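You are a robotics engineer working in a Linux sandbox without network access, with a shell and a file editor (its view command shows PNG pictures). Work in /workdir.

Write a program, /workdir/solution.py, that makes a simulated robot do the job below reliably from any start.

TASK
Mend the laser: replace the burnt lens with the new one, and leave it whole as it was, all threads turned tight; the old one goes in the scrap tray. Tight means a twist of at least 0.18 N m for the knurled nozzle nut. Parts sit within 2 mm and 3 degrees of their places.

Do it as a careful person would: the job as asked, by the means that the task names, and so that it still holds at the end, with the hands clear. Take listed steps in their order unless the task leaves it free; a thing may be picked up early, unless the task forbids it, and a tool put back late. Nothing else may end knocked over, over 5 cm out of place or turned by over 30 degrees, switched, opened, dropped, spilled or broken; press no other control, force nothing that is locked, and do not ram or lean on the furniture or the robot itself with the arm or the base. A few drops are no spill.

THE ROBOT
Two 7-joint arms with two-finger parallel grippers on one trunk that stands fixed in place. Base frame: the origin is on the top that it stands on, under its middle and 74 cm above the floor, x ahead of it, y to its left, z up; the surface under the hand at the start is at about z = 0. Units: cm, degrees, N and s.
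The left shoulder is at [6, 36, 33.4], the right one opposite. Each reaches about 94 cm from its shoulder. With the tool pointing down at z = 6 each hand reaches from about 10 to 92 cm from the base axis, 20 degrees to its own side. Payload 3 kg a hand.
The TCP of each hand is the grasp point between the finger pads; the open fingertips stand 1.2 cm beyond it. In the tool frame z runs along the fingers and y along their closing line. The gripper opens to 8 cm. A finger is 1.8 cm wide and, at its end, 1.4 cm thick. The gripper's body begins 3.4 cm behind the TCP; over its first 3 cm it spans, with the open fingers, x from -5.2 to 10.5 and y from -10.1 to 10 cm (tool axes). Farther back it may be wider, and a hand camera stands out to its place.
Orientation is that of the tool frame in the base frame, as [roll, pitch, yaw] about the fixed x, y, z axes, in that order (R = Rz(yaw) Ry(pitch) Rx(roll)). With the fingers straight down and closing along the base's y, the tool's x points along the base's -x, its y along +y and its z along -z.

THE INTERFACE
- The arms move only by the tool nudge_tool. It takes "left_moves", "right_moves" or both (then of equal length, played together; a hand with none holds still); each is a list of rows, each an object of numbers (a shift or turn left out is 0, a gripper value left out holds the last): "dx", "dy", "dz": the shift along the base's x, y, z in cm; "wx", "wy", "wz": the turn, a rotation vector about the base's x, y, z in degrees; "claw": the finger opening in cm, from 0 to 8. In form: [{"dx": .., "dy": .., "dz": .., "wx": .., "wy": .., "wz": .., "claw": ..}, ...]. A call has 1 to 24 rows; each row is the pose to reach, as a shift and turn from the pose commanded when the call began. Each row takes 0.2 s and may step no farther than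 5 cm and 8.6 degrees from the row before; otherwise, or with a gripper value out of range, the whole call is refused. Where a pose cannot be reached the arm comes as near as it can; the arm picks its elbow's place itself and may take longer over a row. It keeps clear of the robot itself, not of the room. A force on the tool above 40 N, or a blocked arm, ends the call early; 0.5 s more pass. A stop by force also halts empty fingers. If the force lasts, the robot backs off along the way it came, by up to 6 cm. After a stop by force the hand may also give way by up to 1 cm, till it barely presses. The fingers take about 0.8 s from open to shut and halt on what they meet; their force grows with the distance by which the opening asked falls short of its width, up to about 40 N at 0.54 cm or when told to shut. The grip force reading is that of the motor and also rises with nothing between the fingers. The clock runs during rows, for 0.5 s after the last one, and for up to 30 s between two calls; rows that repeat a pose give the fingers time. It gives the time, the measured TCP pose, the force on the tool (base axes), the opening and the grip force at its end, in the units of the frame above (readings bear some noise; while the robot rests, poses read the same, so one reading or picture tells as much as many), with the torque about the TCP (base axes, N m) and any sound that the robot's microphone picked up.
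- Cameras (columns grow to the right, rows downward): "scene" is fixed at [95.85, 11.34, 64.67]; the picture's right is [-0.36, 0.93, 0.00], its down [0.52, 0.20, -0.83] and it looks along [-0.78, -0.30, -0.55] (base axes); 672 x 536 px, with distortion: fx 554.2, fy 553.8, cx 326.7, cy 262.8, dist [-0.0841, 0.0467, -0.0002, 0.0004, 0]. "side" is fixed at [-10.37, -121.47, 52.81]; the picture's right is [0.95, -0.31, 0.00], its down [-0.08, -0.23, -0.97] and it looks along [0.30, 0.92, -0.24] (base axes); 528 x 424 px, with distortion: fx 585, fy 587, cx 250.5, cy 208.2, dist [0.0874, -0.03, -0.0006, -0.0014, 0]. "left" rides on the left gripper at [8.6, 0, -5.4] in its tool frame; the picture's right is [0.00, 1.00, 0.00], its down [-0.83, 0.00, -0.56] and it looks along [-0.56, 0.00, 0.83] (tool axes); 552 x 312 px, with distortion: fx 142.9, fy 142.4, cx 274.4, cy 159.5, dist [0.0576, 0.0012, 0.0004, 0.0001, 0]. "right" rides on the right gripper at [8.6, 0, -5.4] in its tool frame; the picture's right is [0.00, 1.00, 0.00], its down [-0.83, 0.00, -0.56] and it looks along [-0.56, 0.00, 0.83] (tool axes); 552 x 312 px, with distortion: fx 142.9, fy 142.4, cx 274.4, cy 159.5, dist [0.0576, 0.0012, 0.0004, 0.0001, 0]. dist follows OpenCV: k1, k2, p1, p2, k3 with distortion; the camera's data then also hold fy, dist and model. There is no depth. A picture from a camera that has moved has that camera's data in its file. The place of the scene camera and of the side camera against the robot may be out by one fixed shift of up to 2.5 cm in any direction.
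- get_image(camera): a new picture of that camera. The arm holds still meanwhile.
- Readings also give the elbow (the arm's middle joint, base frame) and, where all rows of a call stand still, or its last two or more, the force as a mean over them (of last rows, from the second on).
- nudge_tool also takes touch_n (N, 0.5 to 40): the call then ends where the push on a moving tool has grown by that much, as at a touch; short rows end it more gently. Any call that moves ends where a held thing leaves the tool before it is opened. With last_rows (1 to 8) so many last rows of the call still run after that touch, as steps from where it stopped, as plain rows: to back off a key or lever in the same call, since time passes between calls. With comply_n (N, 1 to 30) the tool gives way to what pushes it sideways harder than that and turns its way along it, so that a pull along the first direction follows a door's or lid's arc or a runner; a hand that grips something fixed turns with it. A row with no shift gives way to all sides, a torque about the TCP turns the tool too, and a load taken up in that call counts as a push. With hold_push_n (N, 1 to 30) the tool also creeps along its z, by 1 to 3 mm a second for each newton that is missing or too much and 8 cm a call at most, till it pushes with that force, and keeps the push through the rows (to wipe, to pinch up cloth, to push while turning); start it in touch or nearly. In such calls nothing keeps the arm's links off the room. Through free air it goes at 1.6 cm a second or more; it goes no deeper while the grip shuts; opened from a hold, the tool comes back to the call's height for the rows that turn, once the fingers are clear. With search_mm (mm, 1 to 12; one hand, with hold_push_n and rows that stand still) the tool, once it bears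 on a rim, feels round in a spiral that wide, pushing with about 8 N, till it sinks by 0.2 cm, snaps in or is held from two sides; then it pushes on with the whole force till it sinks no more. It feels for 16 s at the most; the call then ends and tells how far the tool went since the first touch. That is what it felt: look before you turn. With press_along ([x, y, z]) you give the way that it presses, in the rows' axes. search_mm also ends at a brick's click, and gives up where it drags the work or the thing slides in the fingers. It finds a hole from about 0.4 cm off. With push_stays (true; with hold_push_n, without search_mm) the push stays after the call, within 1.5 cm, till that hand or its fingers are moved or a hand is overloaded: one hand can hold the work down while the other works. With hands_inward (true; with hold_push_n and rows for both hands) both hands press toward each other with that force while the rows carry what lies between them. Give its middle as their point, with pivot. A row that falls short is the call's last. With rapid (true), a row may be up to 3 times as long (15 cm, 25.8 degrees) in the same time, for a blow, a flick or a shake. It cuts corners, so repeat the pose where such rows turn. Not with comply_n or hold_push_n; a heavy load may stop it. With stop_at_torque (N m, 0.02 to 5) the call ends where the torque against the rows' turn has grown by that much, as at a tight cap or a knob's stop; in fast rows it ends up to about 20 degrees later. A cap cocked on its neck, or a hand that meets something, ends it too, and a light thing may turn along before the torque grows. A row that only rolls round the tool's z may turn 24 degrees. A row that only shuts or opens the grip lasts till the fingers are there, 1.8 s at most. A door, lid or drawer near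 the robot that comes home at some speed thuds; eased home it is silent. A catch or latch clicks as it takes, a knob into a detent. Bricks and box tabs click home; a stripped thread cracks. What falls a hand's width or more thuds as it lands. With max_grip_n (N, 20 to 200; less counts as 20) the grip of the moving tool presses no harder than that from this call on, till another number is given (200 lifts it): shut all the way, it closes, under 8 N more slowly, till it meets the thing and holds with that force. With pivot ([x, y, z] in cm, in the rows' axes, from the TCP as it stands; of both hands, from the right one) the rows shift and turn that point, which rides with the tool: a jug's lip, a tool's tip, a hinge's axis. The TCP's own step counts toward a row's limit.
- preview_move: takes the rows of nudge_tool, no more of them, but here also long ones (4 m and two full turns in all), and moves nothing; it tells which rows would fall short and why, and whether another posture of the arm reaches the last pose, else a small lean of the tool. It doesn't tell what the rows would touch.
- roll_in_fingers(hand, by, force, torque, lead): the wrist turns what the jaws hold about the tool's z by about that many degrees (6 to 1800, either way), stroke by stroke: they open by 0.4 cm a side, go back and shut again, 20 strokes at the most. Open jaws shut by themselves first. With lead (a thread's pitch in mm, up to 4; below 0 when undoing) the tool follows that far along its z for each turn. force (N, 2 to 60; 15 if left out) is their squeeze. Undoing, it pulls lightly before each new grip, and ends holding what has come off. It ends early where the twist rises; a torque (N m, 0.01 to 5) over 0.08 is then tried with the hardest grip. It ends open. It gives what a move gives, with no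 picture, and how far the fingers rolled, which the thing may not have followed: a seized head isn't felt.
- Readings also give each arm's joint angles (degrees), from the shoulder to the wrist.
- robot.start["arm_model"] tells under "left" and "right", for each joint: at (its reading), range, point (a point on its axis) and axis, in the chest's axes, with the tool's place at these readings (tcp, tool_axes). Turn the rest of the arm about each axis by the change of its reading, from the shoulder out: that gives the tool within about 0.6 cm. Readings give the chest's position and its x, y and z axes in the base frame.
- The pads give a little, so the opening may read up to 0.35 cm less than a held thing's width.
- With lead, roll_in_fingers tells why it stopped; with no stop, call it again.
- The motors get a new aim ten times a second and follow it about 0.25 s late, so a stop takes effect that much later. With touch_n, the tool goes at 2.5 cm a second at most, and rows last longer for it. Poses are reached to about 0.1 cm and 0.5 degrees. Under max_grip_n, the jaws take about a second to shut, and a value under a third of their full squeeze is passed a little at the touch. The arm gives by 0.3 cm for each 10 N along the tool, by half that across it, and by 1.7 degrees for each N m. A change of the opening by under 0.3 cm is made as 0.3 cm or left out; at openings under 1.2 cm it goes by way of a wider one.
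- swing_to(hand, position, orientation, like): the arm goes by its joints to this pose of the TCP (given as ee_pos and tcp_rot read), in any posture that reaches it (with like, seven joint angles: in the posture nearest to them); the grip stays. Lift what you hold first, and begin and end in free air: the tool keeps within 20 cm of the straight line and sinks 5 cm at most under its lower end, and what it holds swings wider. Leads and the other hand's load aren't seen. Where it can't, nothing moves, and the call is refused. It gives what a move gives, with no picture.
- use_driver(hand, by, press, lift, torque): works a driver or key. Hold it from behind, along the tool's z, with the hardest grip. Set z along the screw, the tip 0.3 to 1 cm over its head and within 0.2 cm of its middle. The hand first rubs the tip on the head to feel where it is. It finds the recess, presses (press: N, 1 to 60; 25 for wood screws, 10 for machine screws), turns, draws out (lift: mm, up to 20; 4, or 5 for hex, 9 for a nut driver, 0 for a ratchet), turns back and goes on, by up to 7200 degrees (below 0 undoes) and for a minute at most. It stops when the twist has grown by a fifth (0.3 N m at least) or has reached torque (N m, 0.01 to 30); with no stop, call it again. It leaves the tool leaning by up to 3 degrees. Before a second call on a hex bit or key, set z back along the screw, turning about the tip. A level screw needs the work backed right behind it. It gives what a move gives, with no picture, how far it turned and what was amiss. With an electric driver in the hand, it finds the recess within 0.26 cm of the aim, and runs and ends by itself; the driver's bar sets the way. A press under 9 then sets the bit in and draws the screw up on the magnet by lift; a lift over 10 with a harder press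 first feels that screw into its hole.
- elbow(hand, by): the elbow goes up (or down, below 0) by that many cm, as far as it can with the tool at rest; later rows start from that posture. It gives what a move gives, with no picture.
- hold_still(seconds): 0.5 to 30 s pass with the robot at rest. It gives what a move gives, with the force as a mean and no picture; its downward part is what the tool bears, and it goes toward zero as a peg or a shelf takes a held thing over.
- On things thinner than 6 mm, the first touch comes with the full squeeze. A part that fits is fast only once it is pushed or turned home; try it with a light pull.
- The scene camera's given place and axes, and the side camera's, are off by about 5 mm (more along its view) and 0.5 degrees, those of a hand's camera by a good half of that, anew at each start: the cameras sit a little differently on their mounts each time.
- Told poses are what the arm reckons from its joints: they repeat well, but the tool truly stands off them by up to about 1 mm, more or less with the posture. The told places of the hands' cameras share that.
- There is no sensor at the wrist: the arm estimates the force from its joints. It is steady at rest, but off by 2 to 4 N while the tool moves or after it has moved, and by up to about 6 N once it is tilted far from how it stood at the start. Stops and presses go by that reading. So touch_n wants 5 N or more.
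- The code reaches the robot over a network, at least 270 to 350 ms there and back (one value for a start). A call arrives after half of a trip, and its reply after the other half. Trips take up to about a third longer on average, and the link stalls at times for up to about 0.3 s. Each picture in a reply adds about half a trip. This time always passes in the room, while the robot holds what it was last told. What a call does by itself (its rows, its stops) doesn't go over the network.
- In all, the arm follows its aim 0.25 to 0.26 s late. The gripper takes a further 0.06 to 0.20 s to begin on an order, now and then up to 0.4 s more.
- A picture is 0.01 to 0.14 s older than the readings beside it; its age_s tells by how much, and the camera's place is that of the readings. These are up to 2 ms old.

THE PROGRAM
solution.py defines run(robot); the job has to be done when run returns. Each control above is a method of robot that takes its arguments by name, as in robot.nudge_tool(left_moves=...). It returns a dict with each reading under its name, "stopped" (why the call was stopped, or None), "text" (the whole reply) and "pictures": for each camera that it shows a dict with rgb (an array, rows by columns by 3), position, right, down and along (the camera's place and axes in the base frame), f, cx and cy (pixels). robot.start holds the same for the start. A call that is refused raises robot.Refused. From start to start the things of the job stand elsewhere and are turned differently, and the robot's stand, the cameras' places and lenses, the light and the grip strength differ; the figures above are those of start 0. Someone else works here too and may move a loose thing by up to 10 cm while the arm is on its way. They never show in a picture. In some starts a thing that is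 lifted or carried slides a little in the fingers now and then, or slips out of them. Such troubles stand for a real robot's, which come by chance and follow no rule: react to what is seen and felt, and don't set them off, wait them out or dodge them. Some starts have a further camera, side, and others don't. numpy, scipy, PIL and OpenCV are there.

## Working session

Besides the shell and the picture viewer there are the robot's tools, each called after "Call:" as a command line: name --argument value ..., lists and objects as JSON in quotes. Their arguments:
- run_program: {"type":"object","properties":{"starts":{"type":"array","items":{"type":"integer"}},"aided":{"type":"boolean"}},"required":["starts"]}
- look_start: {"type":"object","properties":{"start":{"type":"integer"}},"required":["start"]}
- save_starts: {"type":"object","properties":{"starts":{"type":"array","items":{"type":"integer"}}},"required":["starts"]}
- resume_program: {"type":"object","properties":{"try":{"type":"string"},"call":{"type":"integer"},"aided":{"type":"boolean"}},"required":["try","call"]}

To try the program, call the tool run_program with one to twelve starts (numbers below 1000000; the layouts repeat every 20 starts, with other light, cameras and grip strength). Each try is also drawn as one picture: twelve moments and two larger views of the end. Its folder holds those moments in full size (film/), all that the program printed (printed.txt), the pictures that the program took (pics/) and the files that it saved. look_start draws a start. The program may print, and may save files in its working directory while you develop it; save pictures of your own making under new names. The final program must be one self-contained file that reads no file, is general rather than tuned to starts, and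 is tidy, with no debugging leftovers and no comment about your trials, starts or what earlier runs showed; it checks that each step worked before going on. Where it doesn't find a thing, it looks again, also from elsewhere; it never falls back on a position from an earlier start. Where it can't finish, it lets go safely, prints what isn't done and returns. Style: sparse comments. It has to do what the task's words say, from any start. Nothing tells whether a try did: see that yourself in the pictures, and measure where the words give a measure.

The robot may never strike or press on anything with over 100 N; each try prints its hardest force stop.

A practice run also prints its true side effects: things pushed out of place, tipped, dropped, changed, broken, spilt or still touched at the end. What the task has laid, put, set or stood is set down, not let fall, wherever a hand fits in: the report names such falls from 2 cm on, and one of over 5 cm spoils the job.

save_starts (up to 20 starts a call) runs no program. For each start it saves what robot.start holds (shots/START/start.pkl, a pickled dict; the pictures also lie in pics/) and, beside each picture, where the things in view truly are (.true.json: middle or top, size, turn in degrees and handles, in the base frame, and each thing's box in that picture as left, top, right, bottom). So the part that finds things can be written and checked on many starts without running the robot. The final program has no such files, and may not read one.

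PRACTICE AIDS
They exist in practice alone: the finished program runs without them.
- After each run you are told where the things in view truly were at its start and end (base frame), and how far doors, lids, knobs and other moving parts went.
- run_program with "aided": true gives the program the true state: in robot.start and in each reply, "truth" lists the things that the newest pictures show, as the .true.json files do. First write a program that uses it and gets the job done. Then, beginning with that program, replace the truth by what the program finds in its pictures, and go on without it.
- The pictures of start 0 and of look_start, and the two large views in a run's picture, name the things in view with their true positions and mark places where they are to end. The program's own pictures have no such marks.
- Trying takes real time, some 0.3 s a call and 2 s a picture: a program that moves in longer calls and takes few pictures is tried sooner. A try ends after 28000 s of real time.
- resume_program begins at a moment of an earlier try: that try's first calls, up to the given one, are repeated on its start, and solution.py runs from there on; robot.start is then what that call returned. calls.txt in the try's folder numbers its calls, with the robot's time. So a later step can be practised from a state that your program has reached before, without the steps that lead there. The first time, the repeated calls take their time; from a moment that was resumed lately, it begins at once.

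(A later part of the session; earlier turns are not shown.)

```bash
cd /workdir; cat src/c_vision.py
```

```text
# ---------------------------------------------------------------- seeing

def ramp(v, zero, one):
    return np.clip((v - zero) / (one - zero), 0, 1)


def camera_pose(picture):
    T = np.eye(4)
    T[:3] = np.array([picture[k] for k in ("right", "down", "along", "position")]).T
    return T


class Camera:
    """A hand camera: its told place on the tool, the error of that, and the table's colour in it."""

    def __init__(self, mount):
        self.mount = mount
        self.error = np.zeros(6)
        self.table = None


class View:
    def __init__(self, picture, camera, opening):
        self.camera, self.opening = camera, opening
        self.told = camera_pose(picture)
        self.tool = self.told @ inv(camera.mount)
        self.focal = np.array([picture["f"], picture.get("fy", picture["f"])])
        self.centre = np.array([picture["cx"], picture["cy"]])
        self.dist = picture.get("dist", np.zeros(5))
        self.rgb = cv2.GaussianBlur(picture["rgb"].astype(np.float32), (0, 0), 0.7)
        self.size = np.array(self.rgb.shape[1::-1])
        self.open = self._unhidden()
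        self.colours = self._colours()

    def frame(self):
        return self.told @ pose(self.camera.error[:3], self.camera.error[3:])

    def project(self, points):
        c = apply(inv(self.frame()), points)
        x, y = np.moveaxis(c[..., :2] / np.maximum(c[..., 2:], 1e-3), -1, 0).clip(-4, 4)
        k1, k2, p1, p2, k3 = self.dist
        r2 = x * x + y * y
        g = 1 + r2 * (k1 + r2 * (k2 + r2 * k3))
        u = x * g + 2 * p1 * x * y + p2 * (r2 + 2 * x * x)
        v = y * g + 2 * p2 * x * y + p1 * (r2 + 2 * y * y)
        return np.where(c[..., 2:] > 0.5, np.stack([u, v], -1) * self.focal + self.centre, -99)

    def sample(self, image, points):
        """The image's values at these points, and which of them are in sight."""
        uv = np.rint(self.project(points)).astype(int)
        u, v = np.moveaxis(np.clip(uv, 0, self.size - 1), -1, 0)
        return image[v, u], self.open[v, u]

    def _unhidden(self):
        mask = np.zeros(self.rgb.shape[:2], np.uint8)
        mask[3:int(0.87 * self.size[1]), 3:-3] = 1
        for box in fingers(self.opening):
            corners = self.project(apply(self.tool, grid(*zip(box.lo, box.hi))))
            cv2.fillConvexPoly(mask, cv2.convexHull(np.rint(corners).astype(np.int32)), 0)
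        return cv2.erode(mask, np.ones((5, 5), np.uint8)) > 0

    def _colours(self):
        """Soft colour classes, taken relative to the table top."""
        log = np.log(self.rgb + 6)
        f = np.dstack([log[..., 0] - log[..., 1], log[..., 2] - log[..., 1], log[..., 1]])
        if self.camera.table is None:
            values, seen = self.sample(f, grid(np.arange(5, 50, 1.5), np.arange(-35, 35, 1.5), 0))
            close = norm(values[seen, None, :2] - values[seen, :2], axis=-1) < 0.08
            self.camera.table = np.median(values[seen][close[close.sum(1).argmax()]], axis=0)
        alike = self.open & (norm((f - self.camera.table)[..., :2], axis=-1) < 0.13)
        table = np.median(f[alike], axis=0) if alike.mean() > 0.05 else self.camera.table
        red, blue, light = np.moveaxis(f - table, -1, 0)
        grey = ramp(red, 0.08, 0.2) * ramp(red, 0.8, 0.6) * ramp(abs(blue + 0.02), 0.28, 0.18)
        colours = {
            "table": ramp(abs(red), 0.19, 0.11) * ramp(abs(blue), 0.13, 0.07)
            * ramp(light, -1.2, -0.8) * ramp(light, 0.45, 0.3),
            "steel": grey * ramp(light, -0.45, -0.05),
            "dim": ramp(light, 0.1, -0.5),
            "black": ramp(light, -0.45, -0.8) * ramp(red, 0.6, 0.45) * ramp(blue, 0.3, 0.18),
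            "glass": ramp(blue - 0.15 * red, 0.04, 0.1) * ramp(blue, 0.4, 0.25) * ramp(light, -0.7, -0.4),
            "soot": ramp(red, 0.3, 0.4) * ramp(red, 1.0, 0.8) * ramp(blue, -0.035, -0.08)
            * ramp(light, 0.3, 0.0),
            "blue": ramp(blue, 0.25, 0.45),
            "red": ramp(red, 0.9, 1.2) * ramp(blue, -0.3, -0.15),
            "copper": ramp(red, 0.35, 0.5) * ramp(blue, -0.1, -0.22) * ramp(blue, -0.9, -0.7),
            "yellow": ramp(blue, -0.2, -0.5),
        }
        return {**colours, **{"not " + name: 1 - image for name, image in colours.items()}}

    def nearest_edges(self, uv, normal, reach):
        """Offsets along the normals to the most telling edge, and its weight."""
        steps = np.arange(-reach - 1, reach + 1.01, 0.5)
        at = (uv[:, None] + steps[:, None] * normal[:, None]).astype(np.float32)
        profile = cv2.remap(self.rgb, at[..., 0], at[..., 1], cv2.INTER_CUBIC,
                            borderMode=cv2.BORDER_REPLICATE)
        g = norm(profile[:, 2:] - profile[:, :-2], axis=-1)
        peaks = (g[:, 1:-1] >= g[:, :-2]) & (g[:, 1:-1] > g[:, 2:])
        merit = peaks * np.sqrt(g[:, 1:-1]) * np.exp(-(steps[2:-2] / reach) ** 2)
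        k, rows = merit.argmax(1), np.arange(len(uv))
        a, b, c = g[rows, k], g[rows, k + 1], g[rows, k + 2]
        offset = steps[k + 2] + 0.25 * (c - a) / np.maximum(2 * b - a - c, 1e-3)
        return offset.clip(-reach, reach), peaks[rows, k] * ramp(b, 3, 20)


def likeness(views, look, centres, yaw=0.0):
    """How well the pictures match a look placed at each centre, from 0 to 1."""
    scores = []
    for colour, points in look:
        P = centres[:, None] + apply(upright((0, 0, 0), yaw), points)
        total, count = 0.0, 0.0
        for view in views:
            values, seen = view.sample(view.colours[colour], P)
            total, count = total + (values * seen).mean(1), count + seen.mean(1)
        scores.append(total / np.maximum(count, 0.75))
    return np.prod(np.array(scores) + 0.02, axis=0) ** (1 / len(scores))


def search(views, kind, around, radius):
    """The best upright pose of the head or the tray near a point, and its likeness."""
    offsets = np.arange(-radius, radius + 0.01, 0.4)
    centres = grid(around[0] + offsets, around[1] + offsets, 0)
    colour, points = kind.look[0]
    centres = centres[np.argsort(-likeness(views, [(colour, points[::2])], centres))[:1200]]
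    turns = np.arange(0, 360, 4)
    scores = np.array([likeness(views, kind.look, centres, yaw) for yaw in turns])
    i, j = np.nonzero(scores >= scores.max() - 0.02)
    best = np.unravel_index(scores.argmax(), scores.shape)
    near = (norm(centres[j] - centres[best[1]], axis=1) < 2) & (abs(i - best[0]) < 4)
    return upright(centres[j[near]].mean(0), turns[i[near]].mean()), scores.max()


def patches(views, kind, centres):
    """Where among centres a part of this kind seems to lie, the likeliest place first."""
    scores = likeness(views, kind.look, centres) if views else np.zeros(0)
    while scores.max(initial=0) > 0.45:
        apart = norm(centres - centres[scores.argmax()], axis=1)
        yield centres[(apart < 1.5) & (scores > scores.max() - 0.05)].mean(0)
        scores[apart < 4] = 0


def visible_outline(view, pieces, T, others):
    """Outline points and tangents, in the frame T, of pieces given as (kind, pose in T)."""
    eye = view.frame()[:3, 3]
    points, tangents = [], []
    for kind, place in pieces:
        fallen = tilt_of(T @ place) > 25
        for solid in kind.solids:
            for P, D in solid.outline(apply(inv(T @ place), eye), ALL_EDGES if fallen else solid.edges):
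                points.append(apply(place, P))
                tangents.append(D @ place[:3, :3].T)
    points, tangents = np.vstack(points), np.vstack(tangents)
    P = apply(T, points)
    seen = view.sample(view.open, P)[1]
    rays = (eye - P) / norm(eye - P, axis=1, keepdims=True)
    marched = P[:, None] + np.r_[0.15:2:0.15, 2:18:0.4][:, None] * rays[:, None]
    for kind, place in [(k, T @ p) for k, p in pieces] + list(others):
        Q = apply(inv(place), marched)
        lo, hi = Q.min(0), Q.max(0)
        for solid in kind.solids:
            steps = np.all((hi > solid.lo) & (lo < solid.hi), axis=1)
            seen &= ~solid.contains(Q[:, steps], -0.02).any(1)
    return points[seen], tangents[seen]


Fit = namedtuple("Fit", "pose support")
ON_TABLE, LOOSE = (1, 1, 1e-3, 1e-3, 1e-3, 10), (1, 1, 1, 20, 20, 20)


def fit(views, pieces, start, slack=ON_TABLE, others=(), calibrate=False, reaches=(5, 3, 2, 1.5, 1.5)):
    """Move a model until its outline lies on the pictures' edges.

    slack gives the expected error of start along and about its own axes. With calibrate the
    camera's mounting error is solved for as well.
    """
    camera = views[0].camera
    spread = np.r_[slack, (0.3, 0.3, 0.3, 0.4, 0.4, 0.4) if calibrate else ()]
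    x = np.r_[np.zeros(6), camera.error if calibrate else ()]

    def placed(x):
        if calibrate:
            camera.error = x[6:]
        return start @ pose(x[:3], x[3:6])

    for reach in reaches:
        T, matches = placed(x), []
        for view in views:
            P, D = visible_outline(view, pieces, T, others)
            if len(P):
                uv = view.project(apply(T, P))
                normal = (view.project(apply(T, P + 0.02 * D)) - uv)[:, ::-1] * (1, -1)
                normal /= norm(normal, axis=1, keepdims=True) + 1e-9
                offset, weight = view.nearest_edges(uv, normal, reach)
                matches.append((view, P, normal, uv + offset[:, None] * normal, weight))
        if sum(len(m[1]) for m in matches) < 12:
            return Fit(start, 0.0)
        weight = np.concatenate([m[4] for m in matches])

        def misses(x):
            T = placed(x)
            return np.concatenate([((view.project(apply(T, P)) - edge) * normal).sum(1)
                                   for view, P, normal, edge, _ in matches])

        r = misses(x)
        J = np.array([misses(x + 1e-3 * e) - r for e in np.eye(len(x))]).T / 1e-3
        step = np.zeros(len(x))
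        for _ in range(8):
            w = weight / (1 + ((r + J @ step) / (0.3 * reach)) ** 2)
            H = J.T @ (J * w[:, None]) + np.diag(spread ** -2.0)
            step = -np.linalg.solve(H, J.T @ (w * r) + x / spread ** 2)
        x = x + step
    return Fit(placed(x), np.mean((abs(misses(x)) < 0.8) & (weight > 0.1)))


def fit_lying(views, kind, centre, things):
    """The pose of a part that lies near centre, any way up, on the table or on things."""
    points = skin(kind.solids, 0.5)

    def attempt(place, start, slack, **options):
        frame, support = fit(views, [(kind, place)], start, slack, **options)
        P = apply(frame @ place, points)
        gap = min(P[:, 2].min(), distance_to(things, P).min())
        support *= gap > -0.6
        merit = support - 0.6 * np.clip(abs(gap) - 0.2, 0, 0.5) + 0.08 * (slack is ON_TABLE)
        return merit, support, place, frame, slack

    rough = []
    for tilt in kind.tilts:
        place = pose(turn=(0, tilt, 0)) @ pose((0, 0, -kind.waist))
        lying = np.r_[centre[:2], -apply(place, points)[:, 2].min()]
        symmetric = kind.round and tilt % 180 == 0
        starts = [(centre + (0, 0, dz), LOOSE) for dz in ((-1, 0, 1) if symmetric else (0,))]
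        starts += [(lying, ON_TABLE)] * bool(centre[2] < 5)
        for yaw in [0] if symmetric else np.arange(0, 360, 45 if kind.round else 22.5):
            rough += [attempt(place, upright(at, yaw), slack, reaches=(7, 5, 3, 2)) for at, slack in starts]
    fine = [attempt(*a[2:], others=things, reaches=(3, 2, 1.5, 1.5))
            for a in sorted(rough, key=lambda a: a[0])[-6:]]
    _, support, place, frame, _ = max(fine, key=lambda a: a[0])
    return Fit(frame @ place, support)
```

```bash
cd /workdir; cat src/d_room.py src/e_arm.py
```

```text
# ---------------------------------------------------------------- free space

class Room:
    """Where the table is bare, and how far any point is from the things on it."""

    CELL, FAR, TALLEST = 0.5, 3.0, 27.0
    CORNER, SHAPE = np.array([-15.0, -75.0, 0.0]), (180, 256, 68)
    LEFT_LIMIT = 52.0  # a wall may stand just beyond the left shoulder

    def __init__(self):
        self.bare = np.zeros(self.SHAPE[:2], bool)
        self.axes = [c + self.CELL * np.arange(n) for c, n in zip(self.CORNER, self.SHAPE)]
        self.leeway = None
        self.distance = self.wary_distance = np.broadcast_to(self.axes[2] - self.TALLEST, self.SHAPE)

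    def note(self, view):
        floor = grid(self.axes[0], self.axes[1], 0)
        table, seen = view.sample(view.colours["table"], floor)
        eye = view.frame()[:3, 3]
        steep = norm(floor[:, :2] - eye[:2], axis=1) < 2.2 * eye[2]
        self.bare |= ((table > 0.5) & seen & steep).reshape(self.bare.shape)

    def build(self, things, explained):
        """things are obstacles; whatever else hides the table, explained aside, is taken as a mound.

        In the wary map the mounds ahead of the robot are broader and steep at their left and right.
        """
        known = np.full(self.SHAPE, self.FAR, np.float32)
        covered = np.zeros(self.SHAPE[:2], bool)
        for (kind, T), in_the_way in [(t, True) for t in things] + [(t, False) for t in explained]:
            P = apply(T, skin(kind.solids))
            near = [np.nonzero((a > lo - self.FAR) & (a < hi + self.FAR))[0]
                    for a, lo, hi in zip(self.axes, P.min(0), P.max(0))]
            d = distance_to([(kind, T)], grid(*(a[i] for a, i in zip(self.axes, near))))
            d = d.reshape([len(i) for i in near])
            covered[np.ix_(*near[:2])] |= (d < 0.2).any(2)
            if in_the_way:
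                known[np.ix_(*near)] = np.minimum(known[np.ix_(*near)], d)
        spread = ndimage.distance_transform_edt
        level = self.bare | (spread(~covered) * self.CELL < 1.6)
        labels = ndimage.label(ndimage.binary_opening(level, iterations=2))[0]
        unknown = ndimage.binary_opening(labels != np.bincount(labels.ravel())[1:].argmax() + 1)
        self.leeway = (spread(~unknown) - spread(unknown)) * self.CELL
        self.distance = np.minimum(np.minimum(known, self.mounds(self.leeway)),
                                   self.LEFT_LIMIT - self.axes[1][:, None])
        broad = ndimage.maximum_filter(unknown & (self.axes[0][:, None] > 20), (1, 13))
        leeway = (spread(~broad) - spread(broad, sampling=(1, 6))) * self.CELL
        self.wary_distance = np.minimum(self.distance, self.mounds(leeway))

    def mounds(self, leeway):
        s, z = leeway[..., None], self.axes[2]
        return np.maximum(np.maximum(s, z - self.TALLEST), (z - 2.5 + 1.8 * s) / np.hypot(1, 1.8))

    def lookup(self, field, points):
        index = np.moveaxis((points - self.CORNER) / self.CELL, -1, 0)[:field.ndim]
        return ndimage.map_coordinates(field, index, order=1, mode="nearest")

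    def clearance(self, points, wary=False):
        """The least distance over the last axis of points."""
        return self.lookup(self.wary_distance if wary else self.distance, points).min(-1)

    def deep_in_mound(self, points):
        return self.lookup(self.leeway, points) < -3.5


# ---------------------------------------------------------------- arms

class Mishap(Exception):
    """A step went wrong in a way that another attempt may mend."""


class Hemmed(Mishap):
    """The arm itself, not its hand, kept a move from being made."""


class GiveUp(Exception):
    pass


class Arm:
    REST = {"left": (62, 28, 48), "right": (19, -82, 38)}
    EASY_TWIST = {"left": 12, "right": 0}  # of the upper arm; keeps the left elbow off the wall
    STROKE, ROLL_STEP = 285.0, 23.9

    def __init__(self, robot, side, readings):
        self.robot, self.side, self.readings = robot, side, readings
        model = robot.start["arm_model"][side]
        self.base = np.array(model["point"][0][:2]) + robot.start["chest position"][:2]
        self.wrist_range = model["range"][6]
        self.wrist_sign = -np.sign(np.dot(model["axis"][6], model["tool_axes"][2]))
        self.bias, self.bias_samples = np.zeros(3), []
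        self.camera = Camera(inv(self.tool) @ camera_pose(robot.start["pictures"][side]))
        self.part = self.held = self.width = self.stopped = None
        self.blocked_at = []

    def reading(self, name):
        return self.readings[f"{self.side}_{name}"]

    @property
    def tool(self):
        turn = Rotation.from_euler("xyz", self.reading("tcp_rot"), degrees=True)
        return pose(self.bias + self.reading("ee_pos"), turn.as_rotvec(degrees=True))

    @property
    def opening(self):
        return self.reading("grip_width")

    def holding(self):
        return self.part is not None and abs(self.opening - self.width) < 0.5

    def holds_squarely(self):
        """Whether the fingers close across the waist of the part, at right angles to its axis."""
        return abs(self.held[1, 2]) < 0.27 and abs(self.width - self.part.kind.width) < 0.35

    def holds_upright(self):
        return self.holds_squarely() and tilt_of(self.held) > 174 and norm(self.held[:2, 3]) < 0.5

    def call(self, name, **arguments):
        reply = getattr(self.robot, name)(**arguments)
        self.readings.update(reply)
        self.stopped = reply["stopped"]
        if self.part and not self.holding():
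            raise Mishap(f"the {self.part.name} slipped")

    def nudge(self, rows, **options):
        self.call("nudge_tool", **{f"{self.side}_moves": rows}, **options)

    def look(self):
        picture = self.robot.get_image(camera=self.side)["pictures"][self.side]
        self.learn_bias(np.array(picture["position"]))
        return View(picture, self.camera, self.opening)

    def learn_bias(self, eye):
        """Split the camera's told place into its mount and a steady bias of the pose readings."""
        self.bias_samples.append(np.c_[np.eye(3), self.tool[:3, :3], eye - self.reading("ee_pos")])
        rows = np.vstack(self.bias_samples + [0.1 * np.eye(3, 7)])
        x = np.linalg.lstsq(rows[:, :6], rows[:, 6], rcond=None)[0]
        self.bias, self.camera.mount[:3, 3] = x[:3], x[3:]

    def close(self):
        self.nudge([{"claw": 0}], max_grip_n=200)

    def open(self, width):
        self.part = self.held = None
        self.nudge([{"claw": width}])

    def spread(self, width):
        if abs(self.opening - width) > 0.3:
            self.open(width)

    def straighten(self):
        """Undo, with the tool at rest, the twist that turning the hand leaves in the upper arm."""
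        twist = np.inf
        while True:
            like = np.array(self.reading("joint angles"))
            before, twist = twist, like[2] - self.EASY_TWIST[self.side]
            if not 18 < abs(twist) < abs(before) - 5:
                return
            like[[0, 2]] += np.clip(twist, -30, 30) * np.array([1, -1])
            try:
                self.call("swing_to", hand=self.side, position=self.tool[:3, 3].tolist(),
                          orientation=list(self.reading("tcp_rot")), like=like.tolist())
            except self.robot.Refused:
                return

    def radius(self, points):
        return norm(np.asarray(points)[..., :2] - self.base, axis=-1)

    def bearing(self, point):
        return np.degrees(np.arctan2(point[1] - self.base[1], point[0] - self.base[0]))

    def within_reach(self, point):
        """The nearest point on the same bearing where the elbow stays ahead of the shoulder."""
        least = np.interp(point[2], (8, 20, 30, 40), (32, 39, 45, 48))
        radius = self.radius(point)
        return np.r_[self.base + (point[:2] - self.base) * np.clip(radius, least, 70) / radius, point[2]]

    def wrist_turn(self, goal):
        """The turn about the vertical that leads to goal, and the wrist's room to spare there."""
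        turn = wrap(yaw_of(goal) - yaw_of(self.tool)) + np.array([0, -360, 360])
        swing = wrap(self.bearing(goal[:3, 3]) - self.bearing(self.tool[:3, 3]))
        angle = self.reading("joint angles")[6] + self.wrist_sign * (turn - swing)
        spare = np.minimum(angle - self.wrist_range[0], self.wrist_range[1] - angle)
        return turn[spare.argmax()], spare.max()

    def line(self, goal, step, start=None, turn_step=8.0):
        """Poses on the way to goal, which runs evenly in radius, bearing and height."""
        start = self.tool if start is None else start
        yaw = wrap(yaw_of(goal) - yaw_of(start))
        if abs(yaw) > 10:
            yaw = self.wrist_turn(goal)[0] - self.wrist_turn(start)[0]
        rest = turn_between(start, upright((0, 0, 0), -yaw) @ goal)
        a, b = (np.array([self.radius(T[:3, 3]), np.radians(self.bearing(T[:3, 3])), T[2, 3]])
                for T in (start, goal))
        length = norm((b - a) * (1, max(a[0], b[0]), 1))
        n = int(max(length / step, (abs(yaw) + norm(rest)) / turn_step)) + 1
        poses = []
        for f in np.arange(1, n + 1) / n:
            radius, angle, height = a + f * (b - a)
            T = upright((0, 0, 0), f * yaw) @ pose(turn=f * rest) @ start
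            T[:3, 3] = np.r_[self.base + radius * np.array([np.cos(angle), np.sin(angle)]), height]
            poses.append(T)
        return poses

    @staticmethod
    def rows(start, poses):
        rows, last = [], np.zeros(3)
        for T in poses:
            turn = turn_between(start, T)
            other_way = turn * (1 - 360 / max(norm(turn), 1e-6))
            last = min(turn, other_way, key=lambda t: norm(t - last))
            values = np.r_[T[:3, 3] - start[:3, 3], last].tolist()
            rows.append(dict(zip(("dx", "dy", "dz", "wx", "wy", "wz"), values)))
        return rows

    def can_follow(self, waypoints):
        poses = [self.tool]
        for T in waypoints:
            poses += self.line(T, 15, poses[-1], 60)
        reply = self.robot.preview_move(**{f"{self.side}_moves": self.rows(poses[0], poses[1:25])})
        return "fall short" not in reply["text"]

    def slide(self, goal, step=4.0, **options):
        """Go straight toward goal, as far as nothing stops the hand."""
        poses = [self.tool] + self.line(goal, step) + [goal] * (1 + (step > 1))
        for i in range(0, len(poses) - 1, 20):
            self.nudge(self.rows(poses[i], poses[i + 1:i + 21]), **options)
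            if self.stopped:
                return

    def miss(self, goal):
        return norm(goal[:3, 3] - self.tool[:3, 3]) + 0.1 * norm(turn_between(self.tool, goal))

    def move(self, goal, step=4.0, **options):
        for _ in range(2):
            self.slide(goal, step, **options)
            if self.miss(goal) < 0.5:
                return
            if "blocked" in (self.stopped or ""):
                self.blocked_at.append(goal)
                raise Hemmed(f"the {self.side} arm was blocked")
        if self.stopped:
            raise Mishap(f"the {self.side} hand met something")
        raise Hemmed(f"the {self.side} hand fell short")

    def was_blocked_near(self, T):
        return any(norm((T - goal)[:3, 3]) < 8 and norm(turn_between(T, goal)) < 30 for goal in self.blocked_at)

    def fly(self, goal):
        """Move through free air, minding the posture on the way."""
        for T in self.line(goal, 45, turn_step=125):
            self.move(T, 3.0 if self.part else 4.5)
            self.straighten()

    def settle(self, goal, within=0.04):
        for _ in range(4):
            self.slide(goal, 0.5)
            error = self.tool[:3, 3] - goal[:3, 3]
            if norm(error[:2]) < within and norm(turn_between(self.tool, goal)) < 0.5:
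                return

    def lower(self, goal, force=6.0, beyond=0.25):
        """Go down gently until something carries the load; gives the height left above goal."""
        for push in (force, force + 3):
            self.slide(raised(goal, -beyond), 0.15, touch_n=push)
            gap = self.tool[2, 3] - goal[2, 3]
            if gap < 0.12:
                break
        return gap

    def feel_in(self, goal, within_mm):
        self.nudge([{"dz": 0}] * 3, hold_push_n=8, search_mm=within_mm, press_along=[0, 0, -1])
        return self.tool[2, 3] - goal[2, 3]

    @staticmethod
    def roll_rows(angle, rise=0.0, step=ROLL_STEP):
        n = int(abs(angle) / step) + 1
        return [{"wz": float(angle * k / n), "dz": float(rise * k / n)} for k in range(1, n + 1)]

    def roll(self, angle):
        self.nudge(self.roll_rows(angle))

    def swivel(self, angle):
        """Roll in free air."""
        self.roll(angle)
        self.straighten()

    def wind_up_angle(self, way):
        """The roll to where a whole stroke (way 1: anticlockwise from above) can begin."""
        centred = self.wrist_sign * (np.mean(self.wrist_range) - self.reading("joint angles")[6])
        return centred - way * self.STROKE / 2

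    def stroke(self, angle, step=ROLL_STEP, **options):
        """Turn a gripped nut along its thread."""
        self.nudge(self.roll_rows(angle, PITCH * angle / 360, step), **options)

    def twist(self):
        """The torque against a clockwise turn."""
        return self.reading("wrist_torque")[2]

    def regrip(self, way, height):
        """Let go of the nut, wind the wrist up and take the nut again at this height."""
        rows = self.roll_rows(self.wind_up_angle(way), height - self.tool[2, 3])
        self.part = self.held = None
        self.nudge([{"claw": NUT_OPENING}] + rows + [{**rows[-1], "claw": 0}], max_grip_n=200)
        if abs(self.opening - NUT.width) > 0.4:
            raise Mishap("the fingers missed the nut")

    def pulls_free(self, distance):
        start = self.tool
        self.slide(raised(start, distance), 0.15, touch_n=7)
        return self.tool[2, 3] - start[2, 3] > 0.75 * distance
```

```bash
cd /workdir; sed -n 1,400p src/f_job.py
```

```text
# ---------------------------------------------------------------- the job

class Part:
    """A loose thing. place is its pose in the head; pose is where it was last known to be."""

    def __init__(self, name, kind, place=None, entry=0.0):
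        self.name, self.kind, self.place, self.entry = name, kind, place, entry
        self.pose = None
        self.fitted = self.astray = False
        self.grips_tried = []
        self.idle_twist = 0.0

    def waist(self):
        return apply(self.pose, (0, 0, self.kind.waist))

    def stands(self):
        return tilt_of(self.pose) < 0.5 and abs(self.pose[2, 3]) < 0.05


class Job:
    def __init__(self, robot):
        readings = dict(robot.start)
        self.robot = robot
        self.arms = [Arm(robot, side, readings) for side in ("left", "right")]
        self.main, self.arm = self.arms
        self.room = Room()
        self.head = None
        self.nuts = [Part("nozzle nut", NUT, place, STUD_TOP - NUT_Z) for place in NUT_PLACES]
        self.plate = Part("gas nozzle", PLATE, PLATE_PLACE, STUD_TOP - PLATE_Z)
        self.ring = Part("pressure ring", RING, pose((0, 0, RING_Z)), 0.6)
        self.burnt = Part("burnt lens", BURNT, pose((0, 0, LENS_Z)), 0.6)
        self.lens = Part("new lens", LENS, pose((0, 0, LENS_Z)), 0.6)
        self.tray = Part("scrap tray", TRAY)
        self.parts = self.nuts + [self.plate, self.ring, self.burnt, self.lens, self.tray]

    def steps(self):
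        """The job as (words, action, part); an action tells whether it is finished."""
        return ([("find the laser head, the new lens and the scrap tray", self.survey, self.lens)]
                + [(f"take off the {part.name}", self.remove, part)
                   for part in self.nuts + [self.plate, self.ring]]
                + [("put the burnt lens in the scrap tray", self.scrap, self.burnt)]
                + [(f"fit the {part.name}", self.refit, part)
                   for part in [self.lens, self.ring, self.plate] + self.nuts[::-1]]
                + [("check the nuts", self.finish, self.nuts[1])])

    def persist(self, action, part):
        mishaps, upset = [], False
        for _ in range(16):
            try:
                if upset:
                    self.recover(part)
                upset = False
                if action(part):
                    return
            except Mishap as mishap:
                mishaps.append(str(mishap))
                if mishaps.count(str(mishap)) == 5:
                    raise GiveUp(mishap) from None
                print(f"Trying again: {mishap}.")
                upset = True
        raise GiveUp(f"the {part.name} could not be handled")

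    # ---- getting about

    def other(self, arm):
        return self.arms[arm is self.arms[0]]

    def use(self, arm):
        """Make arm the working one, with the other out of its way."""
        if arm is not self.arm:
            self.withdraw()
            self.arm = arm

    def withdraw(self):
        rest = Arm.REST[self.arm.side]
        self.map_room()
        self.travel(tool_pose(rest, self.arm.bearing(rest)))

    def look(self):
        view = self.arm.look()
        self.room.note(view)
        return view

    def obstacles(self, but=None):
        parts = [p for p in self.parts if p.pose is not None and p is not but]
        return [(BODY, self.head)] + [(p.kind, p.pose) for p in parts]

    def map_room(self, but=None):
        if self.head is not None:
            known = but is not None and but.pose is not None
            self.room.build(self.obstacles(but), [(but.kind, but.pose)] if known else [])

    def hand_points(self, opening):
        arm = self.arm
        load = [apply(arm.held, skin(arm.part.kind.solids, 0.6))] if arm.part else []
        return np.vstack([skin(fingers(opening), 0.8), HAND_SKIN] + load)

    def route(self, goal):
        """Waypoints of the lowest clear way to goal: up, across, down."""
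        start = self.arm.tool
        points = self.hand_points(self.arm.opening)

        def room(poses, wary):
            return min(self.room.clearance(apply(T, points), wary) for T in poses)

        margin = np.clip(room([start, goal], False) - 0.1, 0.9, 1.6)
        wary_margin = np.clip(room([start, goal], True) - 0.1, -1.0, margin)
        for height in np.arange(min(start[2, 3], goal[2, 3], 33), 33.5):
            up, over = (raised(T, max(height - T[2, 3], 0)) for T in (start, goal))
            across = [up] + self.arm.line(over, 1.5, up)
            if room(across, False) >= margin and room(across, True) >= wary_margin:
                break
        return [up] * bool(height > start[2, 3]) + [over] + [goal] * bool(height > goal[2, 3])

    def travel(self, goal, detours=2):
        try:
            for T in self.route(goal):
                self.arm.fly(T)
        except Hemmed:
            if not detours or not self.sidestep():
                raise
            self.travel(goal, detours - 1)

    def sidestep(self):
        """Shift the hand to where the arm has more room; False if there is no such place."""
        arm, points = self.arm, self.hand_points(self.arm.opening)
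        for T in sorted((pose(shift) @ arm.tool for shift in circle(8, 0, 8)), key=self.awkwardness):
            room = min(self.room.clearance(apply(between, points)) for between in arm.line(T, 1.5))
            if room > 0.8 and arm.can_follow([T, raised(T, 4)]):
                arm.fly(T)
                return True
        return False

    def handiest(self, point, yaws):
        return max((tool_pose(point, yaw) for yaw in yaws), key=lambda T: self.arm.wrist_turn(T)[1])

    def awkwardness(self, T):
        """How near a pose brings the arm to its limits, the other arm or the middle post."""
        arm = self.arm
        wrist, spare = apply(T, (0, 0, -25)), arm.wrist_turn(T)[1]
        radius = arm.radius(wrist)
        if spare < 12 or not 28 < radius < 82:
            return np.inf
        if tilt_of(T) < 165:
            # The forearm joins the wrist off the tool's axis, mostly on the side of its base.
            sweep = apply(T, WRIST_SWEEP)
            sweep = sweep[arm.radius(sweep) < max(radius, arm.radius(T[:3, 3])) + 2]
            if min(self.room.clearance(sweep), sweep[:, 2].min()) < 0.2:
                return np.inf
        forearm = wrist[:2] + (arm.base - wrist[:2]) * 9 / radius
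        return (0.6 * max(25 - self.other(arm).radius(wrist), 0) + 0.02 * max(45 - spare, 0)
                + 0.4 * max(17 - min(norm(wrist[:2]), norm(forearm)), 0))

    def first_reachable(self, options, hover, retreat=0):
        """The cheapest of (cost, tool pose, ...) that the arm can get to from above and rise from."""
        tried = []
        for cost, T, *rest in sorted(options, key=lambda option: option[0]):
            if cost == np.inf or len(tried) == 70:
                break
            if not any(alike(T, other) for other in tried) and not self.arm.was_blocked_near(T):
                tried.append(T)
                if self.arm.can_follow(self.route(raised(T, hover)) + [T, raised(T, retreat)]):
                    return T, *rest
        return None

    # ---- finding things

    def overviews(self, around=None):
        """Pairs of opposite pictures, first over a point and then over the whole bench."""
        arm = self.arm
        places = [(32, 0, 40), (24, -14, 32), (34, 18, 32), (40, -26, 34), (18, 4, 32), (54, 30, 34),
                  (56, -38, 34)]
        if around is not None:
            places.insert(0, (around[0], min(around[1], 36), 31))
        for place in places:
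            place = arm.within_reach(np.array(place, float))
            goal = tool_pose(place, arm.bearing(place) + 45 * arm.wrist_sign)
            if arm.can_follow(self.route(goal)):
                self.travel(goal)
                first = self.look()
                arm.swivel(-180 * arm.wrist_sign)
                yield [first, self.look()]

    def close_views(self, part, point):
        """Three pictures from round a point, taken as near as the hand can turn there."""
        arm = self.arm
        self.map_room(part)
        hand = self.hand_points(arm.opening)[::2]
        sweep = np.vstack([apply(tool_pose((0, 0, 0), yaw), hand) for yaw in range(0, 360, 30)])
        shifts = np.vstack([np.zeros((1, 3)), circle(5, 0, 8), circle(10, 0, 8)])
        options = []
        for shift in shifts:
            for height in np.arange(7, 30, 1.5):
                place = arm.within_reach(point + shift + (0, 0, height))
                if self.room.clearance(place + sweep, wary=True) >= 1.3:
                    goal = tool_pose(place, arm.bearing(place) + 75 * arm.wrist_sign)
                    options.append((height + norm((place - point)[:2]) + 6 * self.awkwardness(goal), goal))
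                    break
        for _, goal in sorted(options, key=lambda option: option[0])[:8]:
            turned = [goal @ pose(turn=(0, 0, k * 120 * arm.wrist_sign)) for k in (1, 2)]
            if arm.can_follow(self.route(goal) + turned):
                self.travel(goal)
                views = [self.look()]
                for _ in turned:
                    arm.swivel(-120 * arm.wrist_sign)
                    views.append(self.look())
                return views
        return []

    def resting_places(self, part):
        """Where the waist of a loose part may be: on the table, in the tray or on the head."""
        self.map_room(part)
        table = grid(np.arange(-12, 72, 0.5), np.arange(-70, Room.LEFT_LIMIT - 3, 0.5), part.kind.waist)
        above = apply(self.head, grid(np.arange(-9, 13, 0.5), np.arange(-11, 11.1, 0.5), np.arange(2, 15)))
        above = above[distance_to(self.obstacles(part), above) < part.kind.waist + 1.8]
        centres = np.r_[table[~self.room.deep_in_mound(table)], above]
        centres = centres[distance_to(self.obstacles(part), centres) > 0.2]
        for twin in self.nuts if part.kind is NUT else []:
            if twin is not part:
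                centres = centres[norm(centres - twin.waist(), axis=1) > 2.3]
        return centres

    def examine(self, part, point, far_views=()):
        """Set the part's pose if a close look shows it near a point."""
        views = self.close_views(part, point) or far_views
        centres = self.resting_places(part)
        centres = centres[norm((centres - point)[:, :2], axis=1) < 5]
        for centre in islice(patches(views, part.kind, centres), 2):
            T, support = fit_lying(views, part.kind, centre, self.obstacles(part))
            if support > 0.53:
                if tilt_of(T) < 4 and abs(T[2, 3]) < 0.25:
                    T = upright(T[:3, 3] * (1, 1, 0), yaw_of(T))
                part.pose, part.fitted = T, False
                return True
        return False

    def seek(self, part, view_sets):
        examined = []
        for views in view_sets:
            centres = self.resting_places(part)
            points = list(islice(patches(views, part.kind, centres[self.arm.radius(centres) < 78]), 4))
            if part.pose is not None:
                points.sort(key=lambda point: max(norm((point - part.waist())[:2]), 15))
            for point in points:
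                if all(norm(point - other) > 2 for other in examined):
                    examined.append(point)
                    if self.examine(part, point, views):
                        return True
        return False

    def hunt(self, part, view_sets=()):
        """Find a loose part with the working hand's camera, or else with the other's."""
        arm, around = self.arm, None if part.pose is None else part.waist()
        if not self.seek(part, chain(view_sets, self.overviews(around))):
            self.use(self.other(arm))
            if not self.seek(part, self.overviews(around)):
                raise GiveUp(f"the {part.name} is nowhere to be seen")
            self.use(arm)

    def follow(self, part):
        """Correct the pose of an upright part from one picture; False if it is not there."""
        view, kind = self.look(), part.kind
        slack = ON_TABLE[:5] + (1e-3 if kind.round else 5,)
        fits = [fit([view], [(kind, np.eye(4))], pose(shift) @ part.pose, slack, self.obstacles(part))
                for shift in np.r_[np.zeros((1, 3)), circle(0.5, 0, 4)]]
        T, support = max(fits, key=lambda found: found.support)
        if support < 0.55 or norm((T - part.pose)[:3, 3]) > 1.0:
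            return False
        part.pose = T
        return True

    def find_tray(self, views):
        T, score = search(views, TRAY, (30, 0), 48)
        if score > 0.6:
            self.tray.pose = T
        return score > 0.6

    def hunt_tray(self):
        around = None if self.tray.pose is None else self.tray.pose[:3, 3]
        if not any(self.find_tray(views) for views in self.overviews(around)):
            raise GiveUp("the scrap tray is nowhere to be seen")

    def survey(self, lens):
        self.use(self.main)
        for views in self.overviews():
            head, score = search(views, HEAD, (30, 0), 48)
            if score > 0.65:
                break
        else:
            raise GiveUp("the laser head is nowhere to be seen")
        self.head = fit(views, WHOLE_HEAD, head, reaches=(3, 2, 1.5)).pose
        self.note_fitted(self.parts[:5])
        self.main = min(self.arms, key=lambda arm: abs(arm.radius(self.head[:3, 3]) - 50))
        self.use(self.main)
        views += self.calibrate()
        if not self.find_tray(views):
            self.hunt_tray()
        self.hunt(lens, [views])
        return True

    def note_fitted(self, parts):
        for part in parts:
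            part.pose, part.fitted = self.head @ part.place, True

    def calibrate(self):
        """Opposite views of the head give its place and the camera's mounting error together."""
        arm = self.arm
        self.map_room()
        middle = self.handiest(apply(self.head, (0, 0, 19)), yaw_of(self.head) + np.array([-90, 90]))
        self.travel(middle @ pose(turn=(0, 0, 89)))
        views = [self.look()]
        for _ in range(2):
            arm.swivel(89)
            views.append(self.look())
        self.head, support = fit(views, WHOLE_HEAD, self.head, calibrate=True,
                                 reaches=(10, 8, 6, 5, 4, 3, 3, 2, 1.5, 1.5))
        if support < 0.68:
            arm.camera.error = np.zeros(6)
            raise Mishap("the laser head does not look as expected")
        self.note_fitted(self.parts[:5])
        arm.open(NUT_OPENING)
        close_up = tool_pose(apply(self.nuts[0].pose, (0, 0, 3.6)), yaw_of(arm.tool))
        arm.move(raised(close_up, 19 - close_up[2, 3]))
        arm.move(close_up, 2.0)
        views.append(arm.look())
        arm.roll(-178)
        views.append(arm.look())
        self.head = fit(views, WHOLE_HEAD, self.head, calibrate=True, reaches=(3, 2, 1.5, 1.5)).pose
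        self.note_fitted(self.parts[:5])
        return views[:3]

    def measure_grip(self, part):
        """Update how the part sits in the fingers: most likely it has only slid down, if at all."""
        arm = self.arm
        view = arm.look()
        spin = 1e-3 if part.kind.round else 5
        slid, moved = (fit([view], [(part.kind, arm.held)], view.tool, slack, reaches=(7, 5, 3, 2, 1.5, 1.5))
                       for slack in ((1e-3, 0.15, 0.6, 1e-3, 1e-3, spin), (0.6, 0.15, 0.6, 0.3, 12, spin)))
        T, support = moved if slid.support < min(0.6, moved.support - 0.15) else slid
        if support < 0.45:
            raise Mishap(f"the {part.name} is not where it should be in the fingers")
        arm.held = inv(view.tool) @ T @ arm.held

    def is_seated(self, part, view):
        place = self.head @ part.place
        slack = (0.3, 0.3, 0.3, 3, 3, 1e-3 if part.kind.round else 3)
        T, support = fit([view], [(part.kind, np.eye(4))], place, slack, self.obstacles(part),
                         reaches=(4, 3, 2, 1.5))
        error = inv(place) @ T
        return support > 0.45 and norm(error[:3, 3]) < 0.3 and tilt_of(error) < 3.5

    # ---- taking things

    def take(self, part, arm):
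        """Take a part from wherever it is; False if the other arm had to bring it within reach."""
        if part.fitted:
            self.use(arm)
            self.take_out(part)
            return True
        helper = self.other(arm)
        for taker in (helper, arm) if helper.radius(part.waist()) < 19 else (arm, helper):
            self.use(taker)
            if self.pick_up(part):
                if taker is helper:
                    self.park(part, self.arms)
                return taker is arm
        raise GiveUp(f"there is no clear way to the {part.name}")

    def remove(self, part):
        return part.stands() or self.take(part, self.main) and self.park(part)

    def refit(self, part):
        return self.take(part, self.main) and self.install(part)

    def recover(self, part):
        arm = self.arm
        if arm.holding():
            arm.slide(raised(arm.tool, 3), 0.5, touch_n=15)
            self.park(part)
            return
        if arm.part:
            part.pose, part.astray = upright(arm.tool[:3, 3] * (1, 1, 0)), True
        elif part.pose is not None and norm(part.waist() - arm.tool[:3, 3]) < 9:
            part.astray = True
        arm.open(max(arm.opening, part.kind.width + 0.65))
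        arm.slide(raised(arm.tool, 4), 2.0)
        if part.astray:
            self.find_again(part)
            part.astray = False

    def find_again(self, part):
        arm, seat = self.arm, self.head @ part.place
        if norm((seat - arm.tool)[:2, 3]) < 2 and self.is_seated(part, self.look()):
            self.note_fitted([part])
            return
        self.hunt(part)
        error = inv(seat) @ part.pose
        threaded = part.kind is NUT and error[2, 3] < THREAD_DEPTH + 0.3
        if norm(error[:2, 3]) < 0.3 and tilt_of(error) < 6 and (threaded or abs(error[2, 3]) < 0.3):
            self.note_fitted([part])
```

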